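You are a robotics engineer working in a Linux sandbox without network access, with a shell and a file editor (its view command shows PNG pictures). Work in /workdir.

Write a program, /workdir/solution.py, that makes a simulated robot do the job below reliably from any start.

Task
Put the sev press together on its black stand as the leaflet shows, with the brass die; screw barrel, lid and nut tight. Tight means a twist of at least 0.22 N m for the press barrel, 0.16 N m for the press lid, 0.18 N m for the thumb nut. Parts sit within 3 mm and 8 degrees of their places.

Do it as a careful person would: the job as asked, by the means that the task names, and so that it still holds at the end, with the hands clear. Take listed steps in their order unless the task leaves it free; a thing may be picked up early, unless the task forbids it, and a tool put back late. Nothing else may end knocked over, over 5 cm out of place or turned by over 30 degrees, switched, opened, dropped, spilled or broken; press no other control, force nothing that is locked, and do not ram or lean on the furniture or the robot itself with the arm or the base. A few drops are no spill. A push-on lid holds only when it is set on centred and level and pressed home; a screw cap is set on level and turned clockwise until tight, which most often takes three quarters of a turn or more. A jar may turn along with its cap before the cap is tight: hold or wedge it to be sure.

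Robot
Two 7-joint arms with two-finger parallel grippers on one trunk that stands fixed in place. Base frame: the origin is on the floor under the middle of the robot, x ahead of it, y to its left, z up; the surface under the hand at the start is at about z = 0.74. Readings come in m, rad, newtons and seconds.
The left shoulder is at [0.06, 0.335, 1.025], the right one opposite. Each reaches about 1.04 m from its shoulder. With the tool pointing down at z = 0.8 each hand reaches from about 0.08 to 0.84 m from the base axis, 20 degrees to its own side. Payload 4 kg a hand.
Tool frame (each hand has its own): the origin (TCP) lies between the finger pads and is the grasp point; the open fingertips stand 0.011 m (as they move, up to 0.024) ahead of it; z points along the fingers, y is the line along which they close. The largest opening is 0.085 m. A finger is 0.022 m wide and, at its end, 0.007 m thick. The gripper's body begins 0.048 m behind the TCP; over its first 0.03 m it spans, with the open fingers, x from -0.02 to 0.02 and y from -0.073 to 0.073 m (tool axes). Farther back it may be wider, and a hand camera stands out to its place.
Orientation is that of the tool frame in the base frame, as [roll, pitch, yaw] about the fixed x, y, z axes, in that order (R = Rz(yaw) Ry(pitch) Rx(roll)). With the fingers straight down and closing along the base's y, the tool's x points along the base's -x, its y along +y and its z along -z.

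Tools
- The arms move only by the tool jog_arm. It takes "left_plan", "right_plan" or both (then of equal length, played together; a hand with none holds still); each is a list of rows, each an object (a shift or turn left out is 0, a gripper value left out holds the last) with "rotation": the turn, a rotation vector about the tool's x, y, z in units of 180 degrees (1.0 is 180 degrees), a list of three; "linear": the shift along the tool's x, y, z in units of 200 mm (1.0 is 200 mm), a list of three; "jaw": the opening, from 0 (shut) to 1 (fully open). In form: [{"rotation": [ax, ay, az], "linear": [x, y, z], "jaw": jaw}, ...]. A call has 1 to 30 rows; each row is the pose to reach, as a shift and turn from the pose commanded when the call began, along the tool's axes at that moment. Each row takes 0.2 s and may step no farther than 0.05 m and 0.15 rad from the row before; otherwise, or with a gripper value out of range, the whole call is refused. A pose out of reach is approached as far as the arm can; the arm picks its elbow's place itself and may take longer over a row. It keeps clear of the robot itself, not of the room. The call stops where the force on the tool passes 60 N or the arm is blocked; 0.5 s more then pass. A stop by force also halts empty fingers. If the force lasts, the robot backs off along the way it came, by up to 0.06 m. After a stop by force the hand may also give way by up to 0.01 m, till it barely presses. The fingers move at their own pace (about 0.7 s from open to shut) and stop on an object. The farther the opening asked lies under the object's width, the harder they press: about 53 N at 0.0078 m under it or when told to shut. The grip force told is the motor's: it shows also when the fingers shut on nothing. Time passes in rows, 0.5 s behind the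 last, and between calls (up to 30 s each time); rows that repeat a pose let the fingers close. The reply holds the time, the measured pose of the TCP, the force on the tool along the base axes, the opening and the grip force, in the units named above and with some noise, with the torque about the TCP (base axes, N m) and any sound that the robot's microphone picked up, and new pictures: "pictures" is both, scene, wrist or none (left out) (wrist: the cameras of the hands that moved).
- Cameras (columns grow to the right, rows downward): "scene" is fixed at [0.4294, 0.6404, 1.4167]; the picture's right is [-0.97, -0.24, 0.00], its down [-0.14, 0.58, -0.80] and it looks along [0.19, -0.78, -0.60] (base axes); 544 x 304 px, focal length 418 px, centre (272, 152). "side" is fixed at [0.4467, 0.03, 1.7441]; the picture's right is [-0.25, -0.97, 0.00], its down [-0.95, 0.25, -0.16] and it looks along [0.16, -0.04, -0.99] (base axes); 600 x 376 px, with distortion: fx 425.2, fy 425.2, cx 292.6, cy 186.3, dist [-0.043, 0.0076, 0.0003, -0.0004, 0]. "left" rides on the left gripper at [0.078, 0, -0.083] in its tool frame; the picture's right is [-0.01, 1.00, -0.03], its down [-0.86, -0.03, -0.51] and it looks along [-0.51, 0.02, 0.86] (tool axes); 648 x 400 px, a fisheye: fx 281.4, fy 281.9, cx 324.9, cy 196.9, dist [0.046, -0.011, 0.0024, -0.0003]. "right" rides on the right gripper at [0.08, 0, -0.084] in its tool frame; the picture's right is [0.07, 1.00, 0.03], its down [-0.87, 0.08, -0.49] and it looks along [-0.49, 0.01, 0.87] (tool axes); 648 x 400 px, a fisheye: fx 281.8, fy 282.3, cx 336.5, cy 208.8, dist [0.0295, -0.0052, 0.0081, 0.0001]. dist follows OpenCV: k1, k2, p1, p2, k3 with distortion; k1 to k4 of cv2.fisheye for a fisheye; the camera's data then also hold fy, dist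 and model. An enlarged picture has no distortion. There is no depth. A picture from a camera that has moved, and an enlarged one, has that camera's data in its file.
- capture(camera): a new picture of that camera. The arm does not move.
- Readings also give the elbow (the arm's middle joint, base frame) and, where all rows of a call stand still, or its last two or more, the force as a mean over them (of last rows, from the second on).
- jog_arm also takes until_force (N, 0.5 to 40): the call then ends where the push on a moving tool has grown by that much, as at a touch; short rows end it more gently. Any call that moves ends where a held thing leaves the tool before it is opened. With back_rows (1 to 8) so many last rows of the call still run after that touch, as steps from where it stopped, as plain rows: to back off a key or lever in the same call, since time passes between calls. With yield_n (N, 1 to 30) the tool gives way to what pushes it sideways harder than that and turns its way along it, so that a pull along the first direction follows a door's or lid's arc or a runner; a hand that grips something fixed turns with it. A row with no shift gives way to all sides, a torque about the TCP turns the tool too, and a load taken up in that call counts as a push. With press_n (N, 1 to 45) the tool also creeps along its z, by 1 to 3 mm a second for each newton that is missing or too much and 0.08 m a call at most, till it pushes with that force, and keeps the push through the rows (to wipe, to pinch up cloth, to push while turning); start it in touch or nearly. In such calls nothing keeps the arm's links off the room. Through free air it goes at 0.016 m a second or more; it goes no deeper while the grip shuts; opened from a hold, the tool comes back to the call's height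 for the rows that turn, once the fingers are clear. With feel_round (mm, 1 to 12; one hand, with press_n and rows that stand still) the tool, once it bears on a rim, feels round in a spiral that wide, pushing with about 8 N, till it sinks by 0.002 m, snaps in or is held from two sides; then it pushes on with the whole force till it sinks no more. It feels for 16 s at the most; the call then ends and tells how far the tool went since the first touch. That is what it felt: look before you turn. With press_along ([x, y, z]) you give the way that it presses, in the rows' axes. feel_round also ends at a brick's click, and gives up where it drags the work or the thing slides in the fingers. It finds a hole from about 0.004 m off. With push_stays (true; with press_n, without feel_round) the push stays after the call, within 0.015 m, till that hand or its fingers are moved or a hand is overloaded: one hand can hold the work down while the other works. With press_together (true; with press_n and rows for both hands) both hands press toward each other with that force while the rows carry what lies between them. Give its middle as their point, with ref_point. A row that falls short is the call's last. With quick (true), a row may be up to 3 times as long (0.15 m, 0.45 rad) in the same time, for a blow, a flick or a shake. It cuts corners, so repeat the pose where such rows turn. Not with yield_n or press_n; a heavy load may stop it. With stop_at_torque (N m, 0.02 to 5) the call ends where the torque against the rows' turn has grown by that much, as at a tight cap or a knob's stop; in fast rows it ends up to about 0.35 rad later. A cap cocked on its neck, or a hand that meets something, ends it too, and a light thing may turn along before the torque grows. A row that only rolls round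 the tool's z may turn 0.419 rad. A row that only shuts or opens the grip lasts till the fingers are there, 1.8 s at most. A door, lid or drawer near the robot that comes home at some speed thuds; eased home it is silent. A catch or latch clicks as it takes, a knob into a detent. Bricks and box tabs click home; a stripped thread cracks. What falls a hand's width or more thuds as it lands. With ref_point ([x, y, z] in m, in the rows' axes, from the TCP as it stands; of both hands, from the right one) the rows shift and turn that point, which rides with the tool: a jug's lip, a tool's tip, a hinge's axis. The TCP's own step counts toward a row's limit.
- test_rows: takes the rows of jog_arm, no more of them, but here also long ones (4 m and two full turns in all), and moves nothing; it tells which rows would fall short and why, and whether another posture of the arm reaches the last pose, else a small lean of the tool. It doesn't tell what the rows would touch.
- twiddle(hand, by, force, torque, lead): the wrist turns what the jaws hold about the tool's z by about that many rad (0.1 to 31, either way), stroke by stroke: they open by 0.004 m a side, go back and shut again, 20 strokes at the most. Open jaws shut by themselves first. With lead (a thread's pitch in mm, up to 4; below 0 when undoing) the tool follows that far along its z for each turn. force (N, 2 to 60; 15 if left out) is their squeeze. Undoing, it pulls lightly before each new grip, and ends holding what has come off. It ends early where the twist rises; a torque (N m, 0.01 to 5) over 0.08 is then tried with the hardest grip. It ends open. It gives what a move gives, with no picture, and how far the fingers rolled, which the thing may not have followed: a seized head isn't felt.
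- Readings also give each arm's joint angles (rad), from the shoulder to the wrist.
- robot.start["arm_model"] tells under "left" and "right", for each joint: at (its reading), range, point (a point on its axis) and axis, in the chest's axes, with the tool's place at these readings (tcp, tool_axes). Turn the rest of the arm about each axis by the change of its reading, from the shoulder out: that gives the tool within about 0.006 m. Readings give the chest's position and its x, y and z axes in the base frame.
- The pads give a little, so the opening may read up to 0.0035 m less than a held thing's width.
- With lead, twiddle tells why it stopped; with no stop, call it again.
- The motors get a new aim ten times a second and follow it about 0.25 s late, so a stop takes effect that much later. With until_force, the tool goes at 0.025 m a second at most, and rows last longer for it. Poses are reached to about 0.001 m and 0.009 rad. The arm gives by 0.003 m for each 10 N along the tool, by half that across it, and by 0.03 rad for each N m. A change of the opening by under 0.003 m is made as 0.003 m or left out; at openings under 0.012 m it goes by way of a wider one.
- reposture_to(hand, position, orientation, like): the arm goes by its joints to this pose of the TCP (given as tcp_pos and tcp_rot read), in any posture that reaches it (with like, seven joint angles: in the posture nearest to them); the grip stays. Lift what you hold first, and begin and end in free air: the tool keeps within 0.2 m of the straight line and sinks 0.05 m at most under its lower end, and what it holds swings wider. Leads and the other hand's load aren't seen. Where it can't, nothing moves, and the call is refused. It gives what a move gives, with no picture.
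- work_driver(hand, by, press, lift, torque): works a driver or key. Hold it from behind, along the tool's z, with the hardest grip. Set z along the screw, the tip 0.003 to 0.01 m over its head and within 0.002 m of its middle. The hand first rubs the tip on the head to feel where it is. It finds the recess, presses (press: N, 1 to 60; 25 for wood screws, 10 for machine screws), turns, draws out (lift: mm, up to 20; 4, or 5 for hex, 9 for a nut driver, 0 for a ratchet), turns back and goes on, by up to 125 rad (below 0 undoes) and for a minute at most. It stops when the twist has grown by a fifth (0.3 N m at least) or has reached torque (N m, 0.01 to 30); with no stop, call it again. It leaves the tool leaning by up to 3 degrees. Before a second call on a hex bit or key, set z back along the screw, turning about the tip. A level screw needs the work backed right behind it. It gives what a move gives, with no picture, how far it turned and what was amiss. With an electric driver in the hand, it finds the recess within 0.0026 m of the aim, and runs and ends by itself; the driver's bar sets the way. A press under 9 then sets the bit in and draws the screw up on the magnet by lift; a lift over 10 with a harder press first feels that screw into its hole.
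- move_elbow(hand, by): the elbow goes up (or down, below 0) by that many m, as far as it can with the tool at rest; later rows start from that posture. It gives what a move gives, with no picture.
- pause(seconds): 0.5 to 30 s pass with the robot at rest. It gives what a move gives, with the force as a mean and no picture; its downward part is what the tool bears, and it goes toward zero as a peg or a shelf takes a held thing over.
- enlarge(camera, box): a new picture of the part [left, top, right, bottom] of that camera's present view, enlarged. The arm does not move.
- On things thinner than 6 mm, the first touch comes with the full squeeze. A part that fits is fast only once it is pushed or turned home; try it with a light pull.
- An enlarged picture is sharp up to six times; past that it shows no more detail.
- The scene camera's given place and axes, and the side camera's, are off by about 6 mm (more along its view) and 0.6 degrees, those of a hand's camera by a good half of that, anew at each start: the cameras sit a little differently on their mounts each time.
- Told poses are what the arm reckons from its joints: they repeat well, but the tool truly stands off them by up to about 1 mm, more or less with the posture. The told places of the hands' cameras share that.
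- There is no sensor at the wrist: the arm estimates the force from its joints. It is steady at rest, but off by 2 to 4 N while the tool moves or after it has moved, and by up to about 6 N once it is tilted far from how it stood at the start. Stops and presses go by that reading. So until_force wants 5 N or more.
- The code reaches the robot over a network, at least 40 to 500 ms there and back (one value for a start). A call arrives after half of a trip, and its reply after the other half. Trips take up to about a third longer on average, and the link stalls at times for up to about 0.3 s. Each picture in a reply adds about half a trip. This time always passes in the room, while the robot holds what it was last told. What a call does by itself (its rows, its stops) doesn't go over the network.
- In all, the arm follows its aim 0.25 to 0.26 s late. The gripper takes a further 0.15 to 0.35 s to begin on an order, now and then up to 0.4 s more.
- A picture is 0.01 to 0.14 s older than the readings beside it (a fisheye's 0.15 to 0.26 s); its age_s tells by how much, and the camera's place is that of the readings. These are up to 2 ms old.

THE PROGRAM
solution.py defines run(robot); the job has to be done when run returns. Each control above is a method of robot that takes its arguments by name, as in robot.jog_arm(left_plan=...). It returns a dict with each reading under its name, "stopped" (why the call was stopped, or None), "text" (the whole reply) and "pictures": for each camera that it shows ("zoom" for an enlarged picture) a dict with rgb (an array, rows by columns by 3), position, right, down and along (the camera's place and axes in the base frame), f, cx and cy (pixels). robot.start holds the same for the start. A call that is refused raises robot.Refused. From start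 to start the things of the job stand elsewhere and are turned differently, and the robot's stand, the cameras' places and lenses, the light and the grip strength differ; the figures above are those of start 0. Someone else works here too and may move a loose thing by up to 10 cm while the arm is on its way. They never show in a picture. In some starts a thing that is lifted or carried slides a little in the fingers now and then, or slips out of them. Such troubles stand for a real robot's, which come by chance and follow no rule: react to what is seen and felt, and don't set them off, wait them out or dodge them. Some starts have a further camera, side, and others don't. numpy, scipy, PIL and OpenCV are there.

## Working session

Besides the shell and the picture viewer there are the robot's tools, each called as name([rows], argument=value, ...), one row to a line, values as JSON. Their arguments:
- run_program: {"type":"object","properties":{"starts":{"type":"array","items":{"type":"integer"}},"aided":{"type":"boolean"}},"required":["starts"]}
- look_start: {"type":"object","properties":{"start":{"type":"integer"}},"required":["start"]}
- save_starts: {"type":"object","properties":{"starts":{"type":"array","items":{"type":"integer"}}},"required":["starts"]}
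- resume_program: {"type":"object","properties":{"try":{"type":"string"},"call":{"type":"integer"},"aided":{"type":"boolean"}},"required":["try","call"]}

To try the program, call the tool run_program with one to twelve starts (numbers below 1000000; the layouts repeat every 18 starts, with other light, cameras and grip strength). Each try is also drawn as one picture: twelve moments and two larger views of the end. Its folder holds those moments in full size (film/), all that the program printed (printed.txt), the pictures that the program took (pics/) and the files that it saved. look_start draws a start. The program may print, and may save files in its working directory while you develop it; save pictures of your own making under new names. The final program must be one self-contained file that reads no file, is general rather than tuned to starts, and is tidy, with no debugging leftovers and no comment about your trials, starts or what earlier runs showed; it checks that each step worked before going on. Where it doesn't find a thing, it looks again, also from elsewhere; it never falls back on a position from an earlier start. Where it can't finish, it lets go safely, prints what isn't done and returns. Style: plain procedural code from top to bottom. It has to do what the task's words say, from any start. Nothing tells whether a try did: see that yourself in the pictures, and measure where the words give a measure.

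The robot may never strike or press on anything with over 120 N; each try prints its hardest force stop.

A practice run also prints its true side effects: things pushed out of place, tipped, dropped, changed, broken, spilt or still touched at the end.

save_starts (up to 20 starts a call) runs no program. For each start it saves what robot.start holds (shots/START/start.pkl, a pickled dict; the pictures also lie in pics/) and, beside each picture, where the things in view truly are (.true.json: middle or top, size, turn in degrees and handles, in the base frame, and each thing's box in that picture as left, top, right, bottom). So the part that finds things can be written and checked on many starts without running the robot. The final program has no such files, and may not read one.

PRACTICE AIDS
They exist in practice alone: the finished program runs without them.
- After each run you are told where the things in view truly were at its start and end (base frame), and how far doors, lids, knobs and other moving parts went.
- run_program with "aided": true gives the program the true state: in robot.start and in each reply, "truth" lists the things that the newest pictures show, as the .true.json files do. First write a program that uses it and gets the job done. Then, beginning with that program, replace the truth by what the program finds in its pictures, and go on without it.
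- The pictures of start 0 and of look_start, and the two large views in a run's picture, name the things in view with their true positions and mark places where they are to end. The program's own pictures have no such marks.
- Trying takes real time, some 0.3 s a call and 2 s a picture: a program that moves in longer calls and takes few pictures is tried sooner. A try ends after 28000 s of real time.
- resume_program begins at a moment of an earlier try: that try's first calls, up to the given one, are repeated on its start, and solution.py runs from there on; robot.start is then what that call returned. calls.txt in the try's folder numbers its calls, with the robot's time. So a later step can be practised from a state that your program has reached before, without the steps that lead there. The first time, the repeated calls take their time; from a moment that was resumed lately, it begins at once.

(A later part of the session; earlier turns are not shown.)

run_program(starts=[270,271,272,274,277,279,280,282,286,287])

```text
start 270: the program ran to its end; ended at 1899 s after 916 calls; force stops 0; side effects: none; picture: runs/057_start270/film.png
truly, at the start (base frame, m): fine sev die middle [0.563, 0.061, 0.745], turned -4.0 degrees; sealing ring middle [0.779, -0.19, 0.744], turned 43.0 degrees; press plunger middle [0.579, -0.04, 0.818], turned 28.0 degrees; rubber buffer middle [0.504, -0.128, 0.747], turned -121.0 degrees; press handle middle [0.676, -0.208, 0.749], turned 25.0 degrees; steel washer middle [0.813, 0.058, 0.755], turned -103.0 degrees; press barrel middle [0.745, 0.163, 0.769], turned 156.0 degrees; press lid middle [0.581, -0.195, 0.749], turned -12.0 degrees; thumb nut middle [0.64, 0.054, 0.746], turned -4.0 degrees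; ribbon die middle [0.591, 0.273, 0.745], turned -54.0 degrees; star die middle [0.581, 0.133, 0.745], turned -91.0 degrees; wide spacer middle [0.633, 0.376, 0.752], turned -109.0 degrees; narrow spacer middle [0.691, 0.331, 0.746], turned -97.0 degrees; end collar middle [0.609, 0.456, 0.744], turned -82.0 degrees; knurled nut middle [0.772, 0.292, 0.746], turned -68.0 degrees; narrow spacer middle [0.718, 0.413, 0.746], turned -86.0 degrees
truly, at the end (base frame, m): fine sev die middle [0.692, -0.06, 0.824], turned -42.0 degrees; sealing ring middle [0.692, -0.06, 0.826], turned 37.0 degrees; press plunger middle [0.692, -0.059, 0.908], turned 74.0 degrees; rubber buffer middle [0.692, -0.059, 0.943], turned -106.0 degrees; press handle middle [0.692, -0.059, 0.964], turned 84.0 degrees; steel washer middle [0.692, -0.059, 0.974], turned -114.0 degrees; press barrel middle [0.692, -0.06, 0.87], turned 62.0 degrees; press lid middle [0.692, -0.06, 0.927], turned -166.0 degrees; thumb nut middle [0.692, -0.059, 0.981], turned -127.0 degrees; ribbon die middle [0.591, 0.273, 0.745], turned -54.0 degrees; star die middle [0.581, 0.133, 0.745], turned -91.0 degrees; wide spacer middle [0.633, 0.376, 0.752], turned -109.0 degrees; narrow spacer middle [0.691, 0.331, 0.746], turned -97.0 degrees; end collar middle [0.609, 0.456, 0.744], turned -82.0 degrees; narrow spacer middle [0.718, 0.413, 0.746], turned -86.0 degrees; knurled nut middle [0.772, 0.292, 0.746], turned -68.0 degrees
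a part has slipped out of the fingers; trying again
a part has slipped out of the fingers; trying again
The press is together, with barrel, lid and nut tight.

start 271: the program ran to its end; ended at 1548 s after 790 calls; force stops 0; side effects: none; picture: runs/057_start271/film.png
truly, at the start (base frame, m): fine sev die middle [0.758, -0.184, 0.745], turned 122.0 degrees; sealing ring middle [0.497, 0.084, 0.744], turned 13.0 degrees; press plunger middle [0.673, -0.12, 0.818], turned 163.0 degrees; rubber buffer middle [0.569, 0.005, 0.747], turned 135.0 degrees; press handle middle [0.505, -0.278, 0.749], turned 168.0 degrees; steel washer middle [0.463, -0.015, 0.755], turned 128.0 degrees; press barrel middle [0.714, 0.239, 0.768], turned -176.0 degrees; press lid middle [0.57, 0.147, 0.749], turned -175.0 degrees; thumb nut middle [0.789, 0.003, 0.746], turned -177.0 degrees; star die middle [0.543, 0.256, 0.745], turned -106.0 degrees; ribbon die middle [0.568, 0.324, 0.745], turned -49.0 degrees; wide spacer middle [0.535, 0.418, 0.752], turned -95.0 degrees; washer rest middle [0.468, -0.012, 0.747], turned -49.0 degrees; narrow spacer middle [0.619, 0.447, 0.746], turned -45.0 degrees
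truly, at the end (base frame, m): fine sev die middle [0.667, 0.061, 0.824], turned 154.0 degrees; sealing ring middle [0.667, 0.061, 0.826], turned 5.0 degrees; press plunger middle [0.666, 0.06, 0.908], turned -100.0 degrees; rubber buffer middle [0.667, 0.06, 0.942], turned 121.0 degrees; press handle middle [0.666, 0.06, 0.963], turned -90.0 degrees; steel washer middle [0.667, 0.061, 0.973], turned 62.0 degrees; press barrel middle [0.667, 0.06, 0.87], turned -132.0 degrees; press lid middle [0.667, 0.06, 0.926], turned 9.0 degrees; thumb nut middle [0.666, 0.06, 0.98], turned 108.0 degrees; wide spacer middle [0.535, 0.418, 0.752], turned -95.0 degrees; ribbon die middle [0.568, 0.324, 0.745], turned -49.0 degrees; star die middle [0.543, 0.256, 0.745], turned -106.0 degrees; narrow spacer middle [0.619, 0.447, 0.746], turned -45.0 degrees; washer rest middle [0.468, -0.012, 0.747], turned -49.0 degrees; end collar middle [0.576, 0.567, 0.744], turned -50.0 degrees; narrow spacer middle [0.634, 0.537, 0.746], turned -76.0 degrees
a part has slipped out of the fingers; trying again
The press is together, with barrel, lid and nut tight.

start 272: the program ran to its end; ended at 1593 s after 757 calls; force stops 0; side effects: none; picture: runs/057_start272/film.png
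truly, at the start (base frame, m): fine sev die middle [0.74, -0.181, 0.737], turned 146.0 degrees; sealing ring middle [0.698, 0.182, 0.736], turned -151.0 degrees; press plunger middle [0.551, -0.311, 0.81], turned 2.0 degrees; rubber buffer middle [0.434, -0.136, 0.739], turned 80.0 degrees; press handle middle [0.665, -0.124, 0.741], turned 107.0 degrees; steel washer middle [0.735, -0.295, 0.747], turned -39.0 degrees; press barrel middle [0.802, 0.268, 0.76], turned -5.0 degrees; press lid middle [0.591, -0.117, 0.741], turned -108.0 degrees; thumb nut middle [0.517, -0.001, 0.738], turned 20.0 degrees; star die middle [0.59, 0.172, 0.737], turned -111.0 degrees; ribbon die middle [0.582, 0.311, 0.737], turned -53.0 degrees; wide spacer middle [0.588, 0.388, 0.744], turned -94.0 degrees; washer rest middle [0.735, -0.295, 0.739], turned -39.0 degrees; narrow spacer middle [0.649, 0.441, 0.738], turned -117.0 degrees; narrow spacer middle [0.601, 0.49, 0.738], turned -92.0 degrees
truly, at the end (base frame, m): fine sev die middle [0.679, 0.031, 0.816], turned 164.0 degrees; sealing ring middle [0.678, 0.031, 0.818], turned -130.0 degrees; press plunger middle [0.678, 0.031, 0.9], turned 84.0 degrees; rubber buffer middle [0.678, 0.031, 0.934], turned 2.0 degrees; press handle middle [0.678, 0.031, 0.956], turned 94.0 degrees; steel washer middle [0.678, 0.031, 0.966], turned -58.0 degrees; press barrel middle [0.678, 0.031, 0.862], turned 36.0 degrees; press lid middle [0.678, 0.031, 0.918], turned 61.0 degrees; thumb nut middle [0.678, 0.031, 0.973], turned -95.0 degrees; ribbon die middle [0.582, 0.311, 0.737], turned -53.0 degrees; wide spacer middle [0.588, 0.388, 0.744], turned -94.0 degrees; star die middle [0.59, 0.172, 0.737], turned -111.0 degrees; narrow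 spacer middle [0.601, 0.49, 0.738], turned -92.0 degrees; narrow spacer middle [0.649, 0.441, 0.738], turned -117.0 degrees; end collar middle [0.549, 0.525, 0.736], turned -115.0 degrees; end collar middle [0.513, 0.583, 0.736], turned -131.0 degrees
The press is together, with barrel, lid and nut tight.

start 274: the program ran to its end; ended at 1379 s after 719 calls; force stops 0; side effects: none; picture: runs/057_start274/film.png
truly, at the start (base frame, m): fine sev die middle [0.36, 0.159, 0.739], turned 157.0 degrees; sealing ring middle [0.5, 0.04, 0.738], turned 4.0 degrees; press plunger middle [0.428, -0.09, 0.812], turned 168.0 degrees; rubber buffer middle [0.593, -0.166, 0.741], turned 14.0 degrees; press handle middle [0.759, -0.185, 0.743], turned -43.0 degrees; steel washer middle [0.609, -0.035, 0.749], turned 91.0 degrees; press barrel middle [0.528, 0.196, 0.762], turned -138.0 degrees; press lid middle [0.438, 0.088, 0.743], turned 165.0 degrees; thumb nut middle [0.712, 0.222, 0.74], turned 59.0 degrees; star die middle [0.571, 0.312, 0.739], turned -104.0 degrees; ribbon die middle [0.515, 0.425, 0.739], turned -139.0 degrees; narrow spacer middle [0.639, 0.453, 0.74], turned -134.0 degrees; washer rest middle [0.606, -0.031, 0.741], turned -102.0 degrees; wide spacer middle [0.557, 0.528, 0.746], turned -104.0 degrees; end collar middle [0.513, 0.573, 0.738], turned -81.0 degrees; narrow spacer middle [0.621, 0.562, 0.74], turned -47.0 degrees
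truly, at the end (base frame, m): fine sev die middle [0.628, 0.095, 0.818], turned 135.0 degrees; sealing ring middle [0.628, 0.096, 0.82], turned 14.0 degrees; press plunger middle [0.628, 0.097, 0.902], turned 170.0 degrees; rubber buffer middle [0.628, 0.097, 0.936], turned 23.0 degrees; press handle middle [0.628, 0.097, 0.958], turned 89.0 degrees; steel washer middle [0.628, 0.097, 0.968], turned 122.0 degrees; press barrel middle [0.628, 0.096, 0.864], turned -10.0 degrees; press lid middle [0.628, 0.096, 0.92], turned -26.0 degrees; thumb nut middle [0.628, 0.097, 0.975], turned 76.0 degrees; ribbon die middle [0.515, 0.425, 0.739], turned -139.0 degrees; star die middle [0.571, 0.312, 0.739], turned -104.0 degrees; wide spacer middle [0.557, 0.528, 0.746], turned -104.0 degrees; narrow spacer middle [0.639, 0.453, 0.74], turned -134.0 degrees; end collar middle [0.513, 0.573, 0.738], turned -81.0 degrees; washer rest middle [0.606, -0.031, 0.741], turned -102.0 degrees; narrow spacer middle [0.621, 0.562, 0.74], turned -47.0 degrees
The press is together, with barrel, lid and nut tight.

start 277: the program ran to its end; ended at 1480 s after 774 calls; force stops 0; side effects: none; picture: runs/057_start277/film.png
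truly, at the start (base frame, m): fine sev die middle [0.558, -0.214, 0.747], turned -175.0 degrees; sealing ring middle [0.399, 0.075, 0.746], turned 171.0 degrees; press plunger middle [0.465, -0.066, 0.82], turned 119.0 degrees; rubber buffer middle [0.486, 0.05, 0.749], turned 119.0 degrees; press handle middle [0.55, 0.144, 0.751], turned -177.0 degrees; steel washer middle [0.559, -0.313, 0.757], turned -76.0 degrees; press barrel middle [0.776, 0.289, 0.77], turned -69.0 degrees; press lid middle [0.696, 0.11, 0.751], turned 149.0 degrees; thumb nut middle [0.695, -0.18, 0.748], turned 121.0 degrees; star die middle [0.558, 0.258, 0.747], turned -82.0 degrees; ribbon die middle [0.505, 0.318, 0.747], turned -57.0 degrees; washer rest middle [0.555, -0.315, 0.749], turned -60.0 degrees; wide spacer middle [0.527, 0.397, 0.754], turned -96.0 degrees; narrow spacer middle [0.574, 0.428, 0.748], turned -42.0 degrees
truly, at the end (base frame, m): fine sev die middle [0.642, 0.002, 0.826], turned -137.0 degrees; sealing ring middle [0.642, 0.001, 0.828], turned 177.0 degrees; press plunger middle [0.641, 0.001, 0.91], turned 80.0 degrees; rubber buffer middle [0.641, 0.001, 0.944], turned 105.0 degrees; press handle middle [0.641, 0.001, 0.966], turned 91.0 degrees; steel washer middle [0.641, 0.001, 0.976], turned -77.0 degrees; press barrel middle [0.642, 0.001, 0.872], turned -113.0 degrees; press lid middle [0.642, 0.001, 0.928], turned 8.0 degrees; thumb nut middle [0.641, 0.001, 0.983], turned -6.0 degrees; ribbon die middle [0.505, 0.318, 0.747], turned -57.0 degrees; washer rest middle [0.555, -0.315, 0.749], turned -60.0 degrees; wide spacer middle [0.527, 0.397, 0.754], turned -96.0 degrees; star die middle [0.558, 0.258, 0.747], turned -82.0 degrees;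 narrow spacer middle [0.574, 0.428, 0.748], turned -42.0 degrees; narrow spacer middle [0.62, 0.457, 0.748], turned -138.0 degrees; end collar middle [0.526, 0.52, 0.746], turned -99.0 degrees
The press is together, with barrel, lid and nut tight.

start 279: the program ran to its end; ended at 1547 s after 750 calls; force stops 0; side effects: none; picture: runs/057_start279/film.png
truly, at the start (base frame, m): fine sev die middle [0.535, 0.027, 0.741], turned -29.0 degrees; sealing ring middle [0.551, 0.105, 0.739], turned -134.0 degrees; press plunger middle [0.531, -0.229, 0.813], turned -27.0 degrees; rubber buffer middle [0.604, -0.125, 0.742], turned -72.0 degrees; press handle middle [0.698, -0.271, 0.744], turned 147.0 degrees; steel washer middle [0.487, -0.363, 0.75], turned 140.0 degrees; press barrel middle [0.751, 0.258, 0.764], turned 66.0 degrees; press lid middle [0.782, 0.118, 0.744], turned 161.0 degrees; thumb nut middle [0.627, 0.18, 0.741], turned 124.0 degrees; star die middle [0.557, 0.255, 0.741], turned -87.0 degrees; ribbon die middle [0.615, 0.343, 0.741], turned -106.0 degrees; washer rest middle [0.491, -0.363, 0.742], turned -61.0 degrees; wide spacer middle [0.55, 0.462, 0.747], turned -138.0 degrees; narrow spacer middle [0.652, 0.443, 0.741], turned -103.0 degrees; knurled nut middle [0.72, 0.461, 0.741], turned -127.0 degrees
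truly, at the end (base frame, m): fine sev die middle [0.676, 0.057, 0.82], turned -33.0 degrees; sealing ring middle [0.676, 0.056, 0.821], turned -122.0 degrees; press plunger middle [0.677, 0.056, 0.903], turned -14.0 degrees; rubber buffer middle [0.676, 0.056, 0.938], turned -92.0 degrees; press handle middle [0.677, 0.056, 0.959], turned -94.0 degrees; steel washer middle [0.676, 0.056, 0.969], turned -61.0 degrees; press barrel middle [0.676, 0.056, 0.865], turned -104.0 degrees; press lid middle [0.676, 0.056, 0.922], turned -8.0 degrees; thumb nut middle [0.677, 0.056, 0.976], turned 19.0 degrees; wide spacer middle [0.55, 0.462, 0.747], turned -138.0 degrees; washer rest middle [0.491, -0.363, 0.742], turned -61.0 degrees; star die middle [0.557, 0.255, 0.741], turned -87.0 degrees; ribbon die middle [0.615, 0.343, 0.741], turned -106.0 degrees; narrow spacer middle [0.652, 0.443, 0.741], turned -103.0 degrees; end collar middle [0.559, 0.569, 0.739], turned -138.0 degrees; narrow spacer middle [0.62, 0.553, 0.741], turned -37.0 degrees
The press is together, with barrel, lid and nut tight.

start 280: the program ran to its end; ended at 1656 s after 863 calls; force stops 0; side effects: none; picture: runs/057_start280/film.png
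truly, at the start (base frame, m): fine sev die middle [0.702, 0.356, 0.75], turned 172.0 degrees; sealing ring middle [0.618, 0.11, 0.748], turned -4.0 degrees; press plunger middle [0.557, -0.208, 0.822], turned 21.0 degrees; rubber buffer middle [0.56, -0.055, 0.751], turned 133.0 degrees; press handle middle [0.496, 0.177, 0.753], turned 47.0 degrees; steel washer middle [0.75, 0.209, 0.759], turned 75.0 degrees; press barrel middle [0.747, -0.085, 0.773], turned -56.0 degrees; press lid middle [0.632, -0.051, 0.753], turned 119.0 degrees; thumb nut middle [0.502, -0.133, 0.75], turned 150.0 degrees; star die middle [0.627, 0.212, 0.75], turned -148.0 degrees; ribbon die middle [0.591, 0.296, 0.75], turned -63.0 degrees
truly, at the end (base frame, m): fine sev die middle [0.702, 0.058, 0.829], turned 144.0 degrees; sealing ring middle [0.701, 0.059, 0.83], turned 40.0 degrees; press plunger middle [0.7, 0.058, 0.912], turned -102.0 degrees; rubber buffer middle [0.701, 0.059, 0.947], turned 162.0 degrees; press handle middle [0.7, 0.058, 0.968], turned -92.0 degrees; steel washer middle [0.7, 0.058, 0.978], turned 50.0 degrees; press barrel middle [0.701, 0.059, 0.874], turned -28.0 degrees; press lid middle [0.701, 0.059, 0.931], turned -93.0 degrees; thumb nut middle [0.7, 0.058, 0.985], turned 0.0 degrees; ribbon die middle [0.591, 0.296, 0.75], turned -63.0 degrees; wide spacer middle [0.581, 0.483, 0.756], turned -144.0 degrees; star die middle [0.627, 0.212, 0.75], turned -148.0 degrees; narrow spacer middle [0.656, 0.5, 0.75], turned -61.0 degrees; end collar middle [0.582, 0.578, 0.748], turned -102.0 degrees; narrow spacer middle [0.716, 0.446, 0.75], turned -43.0 degrees; end collar middle [0.64, 0.577, 0.748], turned -110.0 degrees
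the die is no longer where it was; trying again
a part has slipped out of the fingers; trying again
The press is together, with barrel, lid and nut tight.

start 282: the program ran to its end; ended at 1510 s after 798 calls; force stops 0; side effects: none; picture: runs/057_start282/film.png
truly, at the start (base frame, m): fine sev die middle [0.717, 0.271, 0.744], turned 98.0 degrees; sealing ring middle [0.631, 0.378, 0.742], turned 163.0 degrees; press plunger middle [0.615, -0.028, 0.816], turned 165.0 degrees; rubber buffer middle [0.524, 0.189, 0.745], turned 99.0 degrees; press handle middle [0.471, 0.028, 0.747], turned 171.0 degrees; steel washer middle [0.39, 0.174, 0.753], turned -83.0 degrees; press barrel middle [0.74, 0.09, 0.767], turned 83.0 degrees; press lid middle [0.442, -0.031, 0.747], turned -105.0 degrees; thumb nut middle [0.769, -0.052, 0.744], turned 45.0 degrees; star die middle [0.487, 0.296, 0.744], turned -103.0 degrees; ribbon die middle [0.569, 0.443, 0.744], turned -107.0 degrees; narrow spacer middle [0.615, 0.513, 0.744], turned -59.0 degrees; wide spacer middle [0.52, 0.554, 0.75], turned -146.0 degrees; washer rest middle [0.39, 0.174, 0.745], turned -83.0 degrees; narrow spacer middle [0.621, 0.579, 0.744], turned -87.0 degrees; end collar middle [0.512, 0.612, 0.742], turned -122.0 degrees
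truly, at the end (base frame, m): fine sev die middle [0.647, 0.111, 0.823], turned 84.0 degrees; sealing ring middle [0.646, 0.111, 0.824], turned 146.0 degrees; press plunger middle [0.647, 0.112, 0.906], turned 78.0 degrees; rubber buffer middle [0.646, 0.112, 0.941], turned 89.0 degrees; press handle middle [0.647, 0.112, 0.962], turned 87.0 degrees; steel washer middle [0.646, 0.112, 0.972], turned -60.0 degrees; press barrel middle [0.646, 0.111, 0.868], turned -4.0 degrees; press lid middle [0.646, 0.111, 0.925], turned 27.0 degrees; thumb nut middle [0.647, 0.112, 0.979], turned 71.0 degrees; star die middle [0.487, 0.296, 0.744], turned -103.0 degrees; ribbon die middle [0.569, 0.443, 0.744], turned -107.0 degrees; wide spacer middle [0.52, 0.554, 0.75], turned -146.0 degrees; narrow spacer middle [0.615, 0.513, 0.744], turned -59.0 degrees; end collar middle [0.512, 0.612, 0.742], turned -122.0 degrees; narrow spacer middle [0.621, 0.579, 0.744], turned -87.0 degrees; washer rest middle [0.39, 0.174, 0.745], turned -83.0 degrees
a part has slipped out of the fingers; trying again
The press is together, with barrel, lid and nut tight.

start 286: the program ran to its end; ended at 1761 s after 807 calls; force stops 0; side effects: none; picture: runs/057_start286/film.png
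truly, at the start (base frame, m): fine sev die middle [0.46, 0.019, 0.754], turned 162.0 degrees; sealing ring middle [0.457, 0.099, 0.752], turned 48.0 degrees; press plunger middle [0.754, 0.007, 0.826], turned -151.0 degrees; rubber buffer middle [0.778, -0.29, 0.755], turned -43.0 degrees; press handle middle [0.577, -0.168, 0.757], turned 69.0 degrees; steel washer middle [0.528, 0.077, 0.763], turned -64.0 degrees; press barrel middle [0.677, 0.236, 0.777], turned 129.0 degrees; press lid middle [0.522, -0.152, 0.757], turned 160.0 degrees; thumb nut middle [0.692, -0.071, 0.754], turned 158.0 degrees; star die middle [0.481, 0.276, 0.754], turned -98.0 degrees; washer rest middle [0.524, 0.075, 0.755], turned -77.0 degrees; ribbon die middle [0.586, 0.371, 0.754], turned -61.0 degrees; wide spacer middle [0.543, 0.441, 0.76], turned -87.0 degrees
truly, at the end (base frame, m): fine sev die middle [0.634, 0.057, 0.833], turned 133.0 degrees; sealing ring middle [0.634, 0.058, 0.834], turned 53.0 degrees; press plunger middle [0.634, 0.058, 0.916], turned -101.0 degrees; rubber buffer middle [0.634, 0.058, 0.951], turned -11.0 degrees; press handle middle [0.634, 0.058, 0.972], turned 89.0 degrees; steel washer middle [0.634, 0.057, 0.982], turned -41.0 degrees; press barrel middle [0.634, 0.058, 0.878], turned -71.0 degrees; press lid middle [0.634, 0.058, 0.935], turned 43.0 degrees; thumb nut middle [0.634, 0.058, 0.989], turned -116.0 degrees; star die middle [0.481, 0.276, 0.754], turned -98.0 degrees; wide spacer middle [0.543, 0.441, 0.76], turned -87.0 degrees; ribbon die middle [0.586, 0.371, 0.754], turned -61.0 degrees; end collar middle [0.543, 0.513, 0.752], turned -139.0 degrees; narrow spacer middle [0.616, 0.473, 0.754], turned -91.0 degrees;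 narrow spacer middle [0.626, 0.526, 0.754], turned -93.0 degrees; knurled nut middle [0.667, 0.488, 0.754], turned -64.0 degrees
a part has slipped out of the fingers; trying again
a part has slipped out of the fingers; trying again
The press is together, with barrel, lid and nut tight.

start 287: the program ran to its end; ended at 1738 s after 904 calls; force stops 0; side effects: none; picture: runs/057_start287/film.png
truly, at the start (base frame, m): fine sev die middle [0.538, -0.243, 0.741], turned 110.0 degrees; sealing ring middle [0.493, 0.21, 0.74], turned 108.0 degrees; press plunger middle [0.496, -0.079, 0.814], turned -138.0 degrees; rubber buffer middle [0.382, 0.261, 0.743], turned -154.0 degrees; press handle middle [0.407, 0.11, 0.745], turned 172.0 degrees; steel washer middle [0.613, 0.007, 0.751], turned -50.0 degrees; press barrel middle [0.799, 0.373, 0.764], turned 118.0 degrees; press lid middle [0.656, 0.305, 0.745], turned -143.0 degrees; thumb nut middle [0.545, 0.03, 0.742], turned -145.0 degrees; washer rest middle [0.613, 0.007, 0.743], turned -46.0 degrees; ribbon die middle [0.479, 0.426, 0.741], turned -97.0 degrees; star die middle [0.596, 0.355, 0.741], turned -101.0 degrees
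truly, at the end (base frame, m): fine sev die middle [0.662, 0.132, 0.82], turned 118.0 degrees; sealing ring middle [0.662, 0.133, 0.822], turned 104.0 degrees; press plunger middle [0.662, 0.133, 0.904], turned 173.0 degrees; rubber buffer middle [0.661, 0.133, 0.938], turned 142.0 degrees; press handle middle [0.662, 0.133, 0.96], turned 93.0 degrees; steel washer middle [0.661, 0.133, 0.97], turned -68.0 degrees; press barrel middle [0.661, 0.133, 0.866], turned 63.0 degrees; press lid middle [0.661, 0.133, 0.922], turned 75.0 degrees; thumb nut middle [0.662, 0.133, 0.977], turned 80.0 degrees; ribbon die middle [0.479, 0.426, 0.741], turned -97.0 degrees; wide spacer middle [0.513, 0.553, 0.748], turned -92.0 degrees; star die middle [0.596, 0.355, 0.741], turned -101.0 degrees; narrow spacer middle [0.597, 0.551, 0.742], turned -100.0 degrees; end collar middle [0.545, 0.624, 0.74], turned -55.0 degrees; washer rest middle [0.613, 0.007, 0.743], turned -46.0 degrees; knurled nut middle [0.693, 0.502, 0.741], turned -82.0 degrees
the die is no longer where it was; trying again
a part has slipped out of the fingers; trying again
a part has slipped out of the fingers; trying again
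a part has slipped out of the fingers; trying again
The press is together, with barrel, lid and nut tight.
```

```bash
cd /workdir && cmp solution.py runs/057_start287/solution.py && echo "solution.py is the file that was just run"; grep -c slipped runs/057_start*/printed.txt; grep -n -i -E "#.*(start [0-9]|trial|debug|todo)|print\(" solution.py
```

```text
solution.py is the file that was just run
runs/057_start270/printed.txt:2
runs/057_start271/printed.txt:1
runs/057_start272/printed.txt:0
runs/057_start274/printed.txt:0
runs/057_start277/printed.txt:0
runs/057_start279/printed.txt:0
runs/057_start280/printed.txt:1
runs/057_start282/printed.txt:1
runs/057_start286/printed.txt:2
runs/057_start287/printed.txt:3
2030:            print(f"{trouble}; trying again")
2045:        print(f"The press is together, {how}.")
2047:        print(f"Not done: {', '.join(name for name in PARTS if name not in S.built)} ({reason}).")
```

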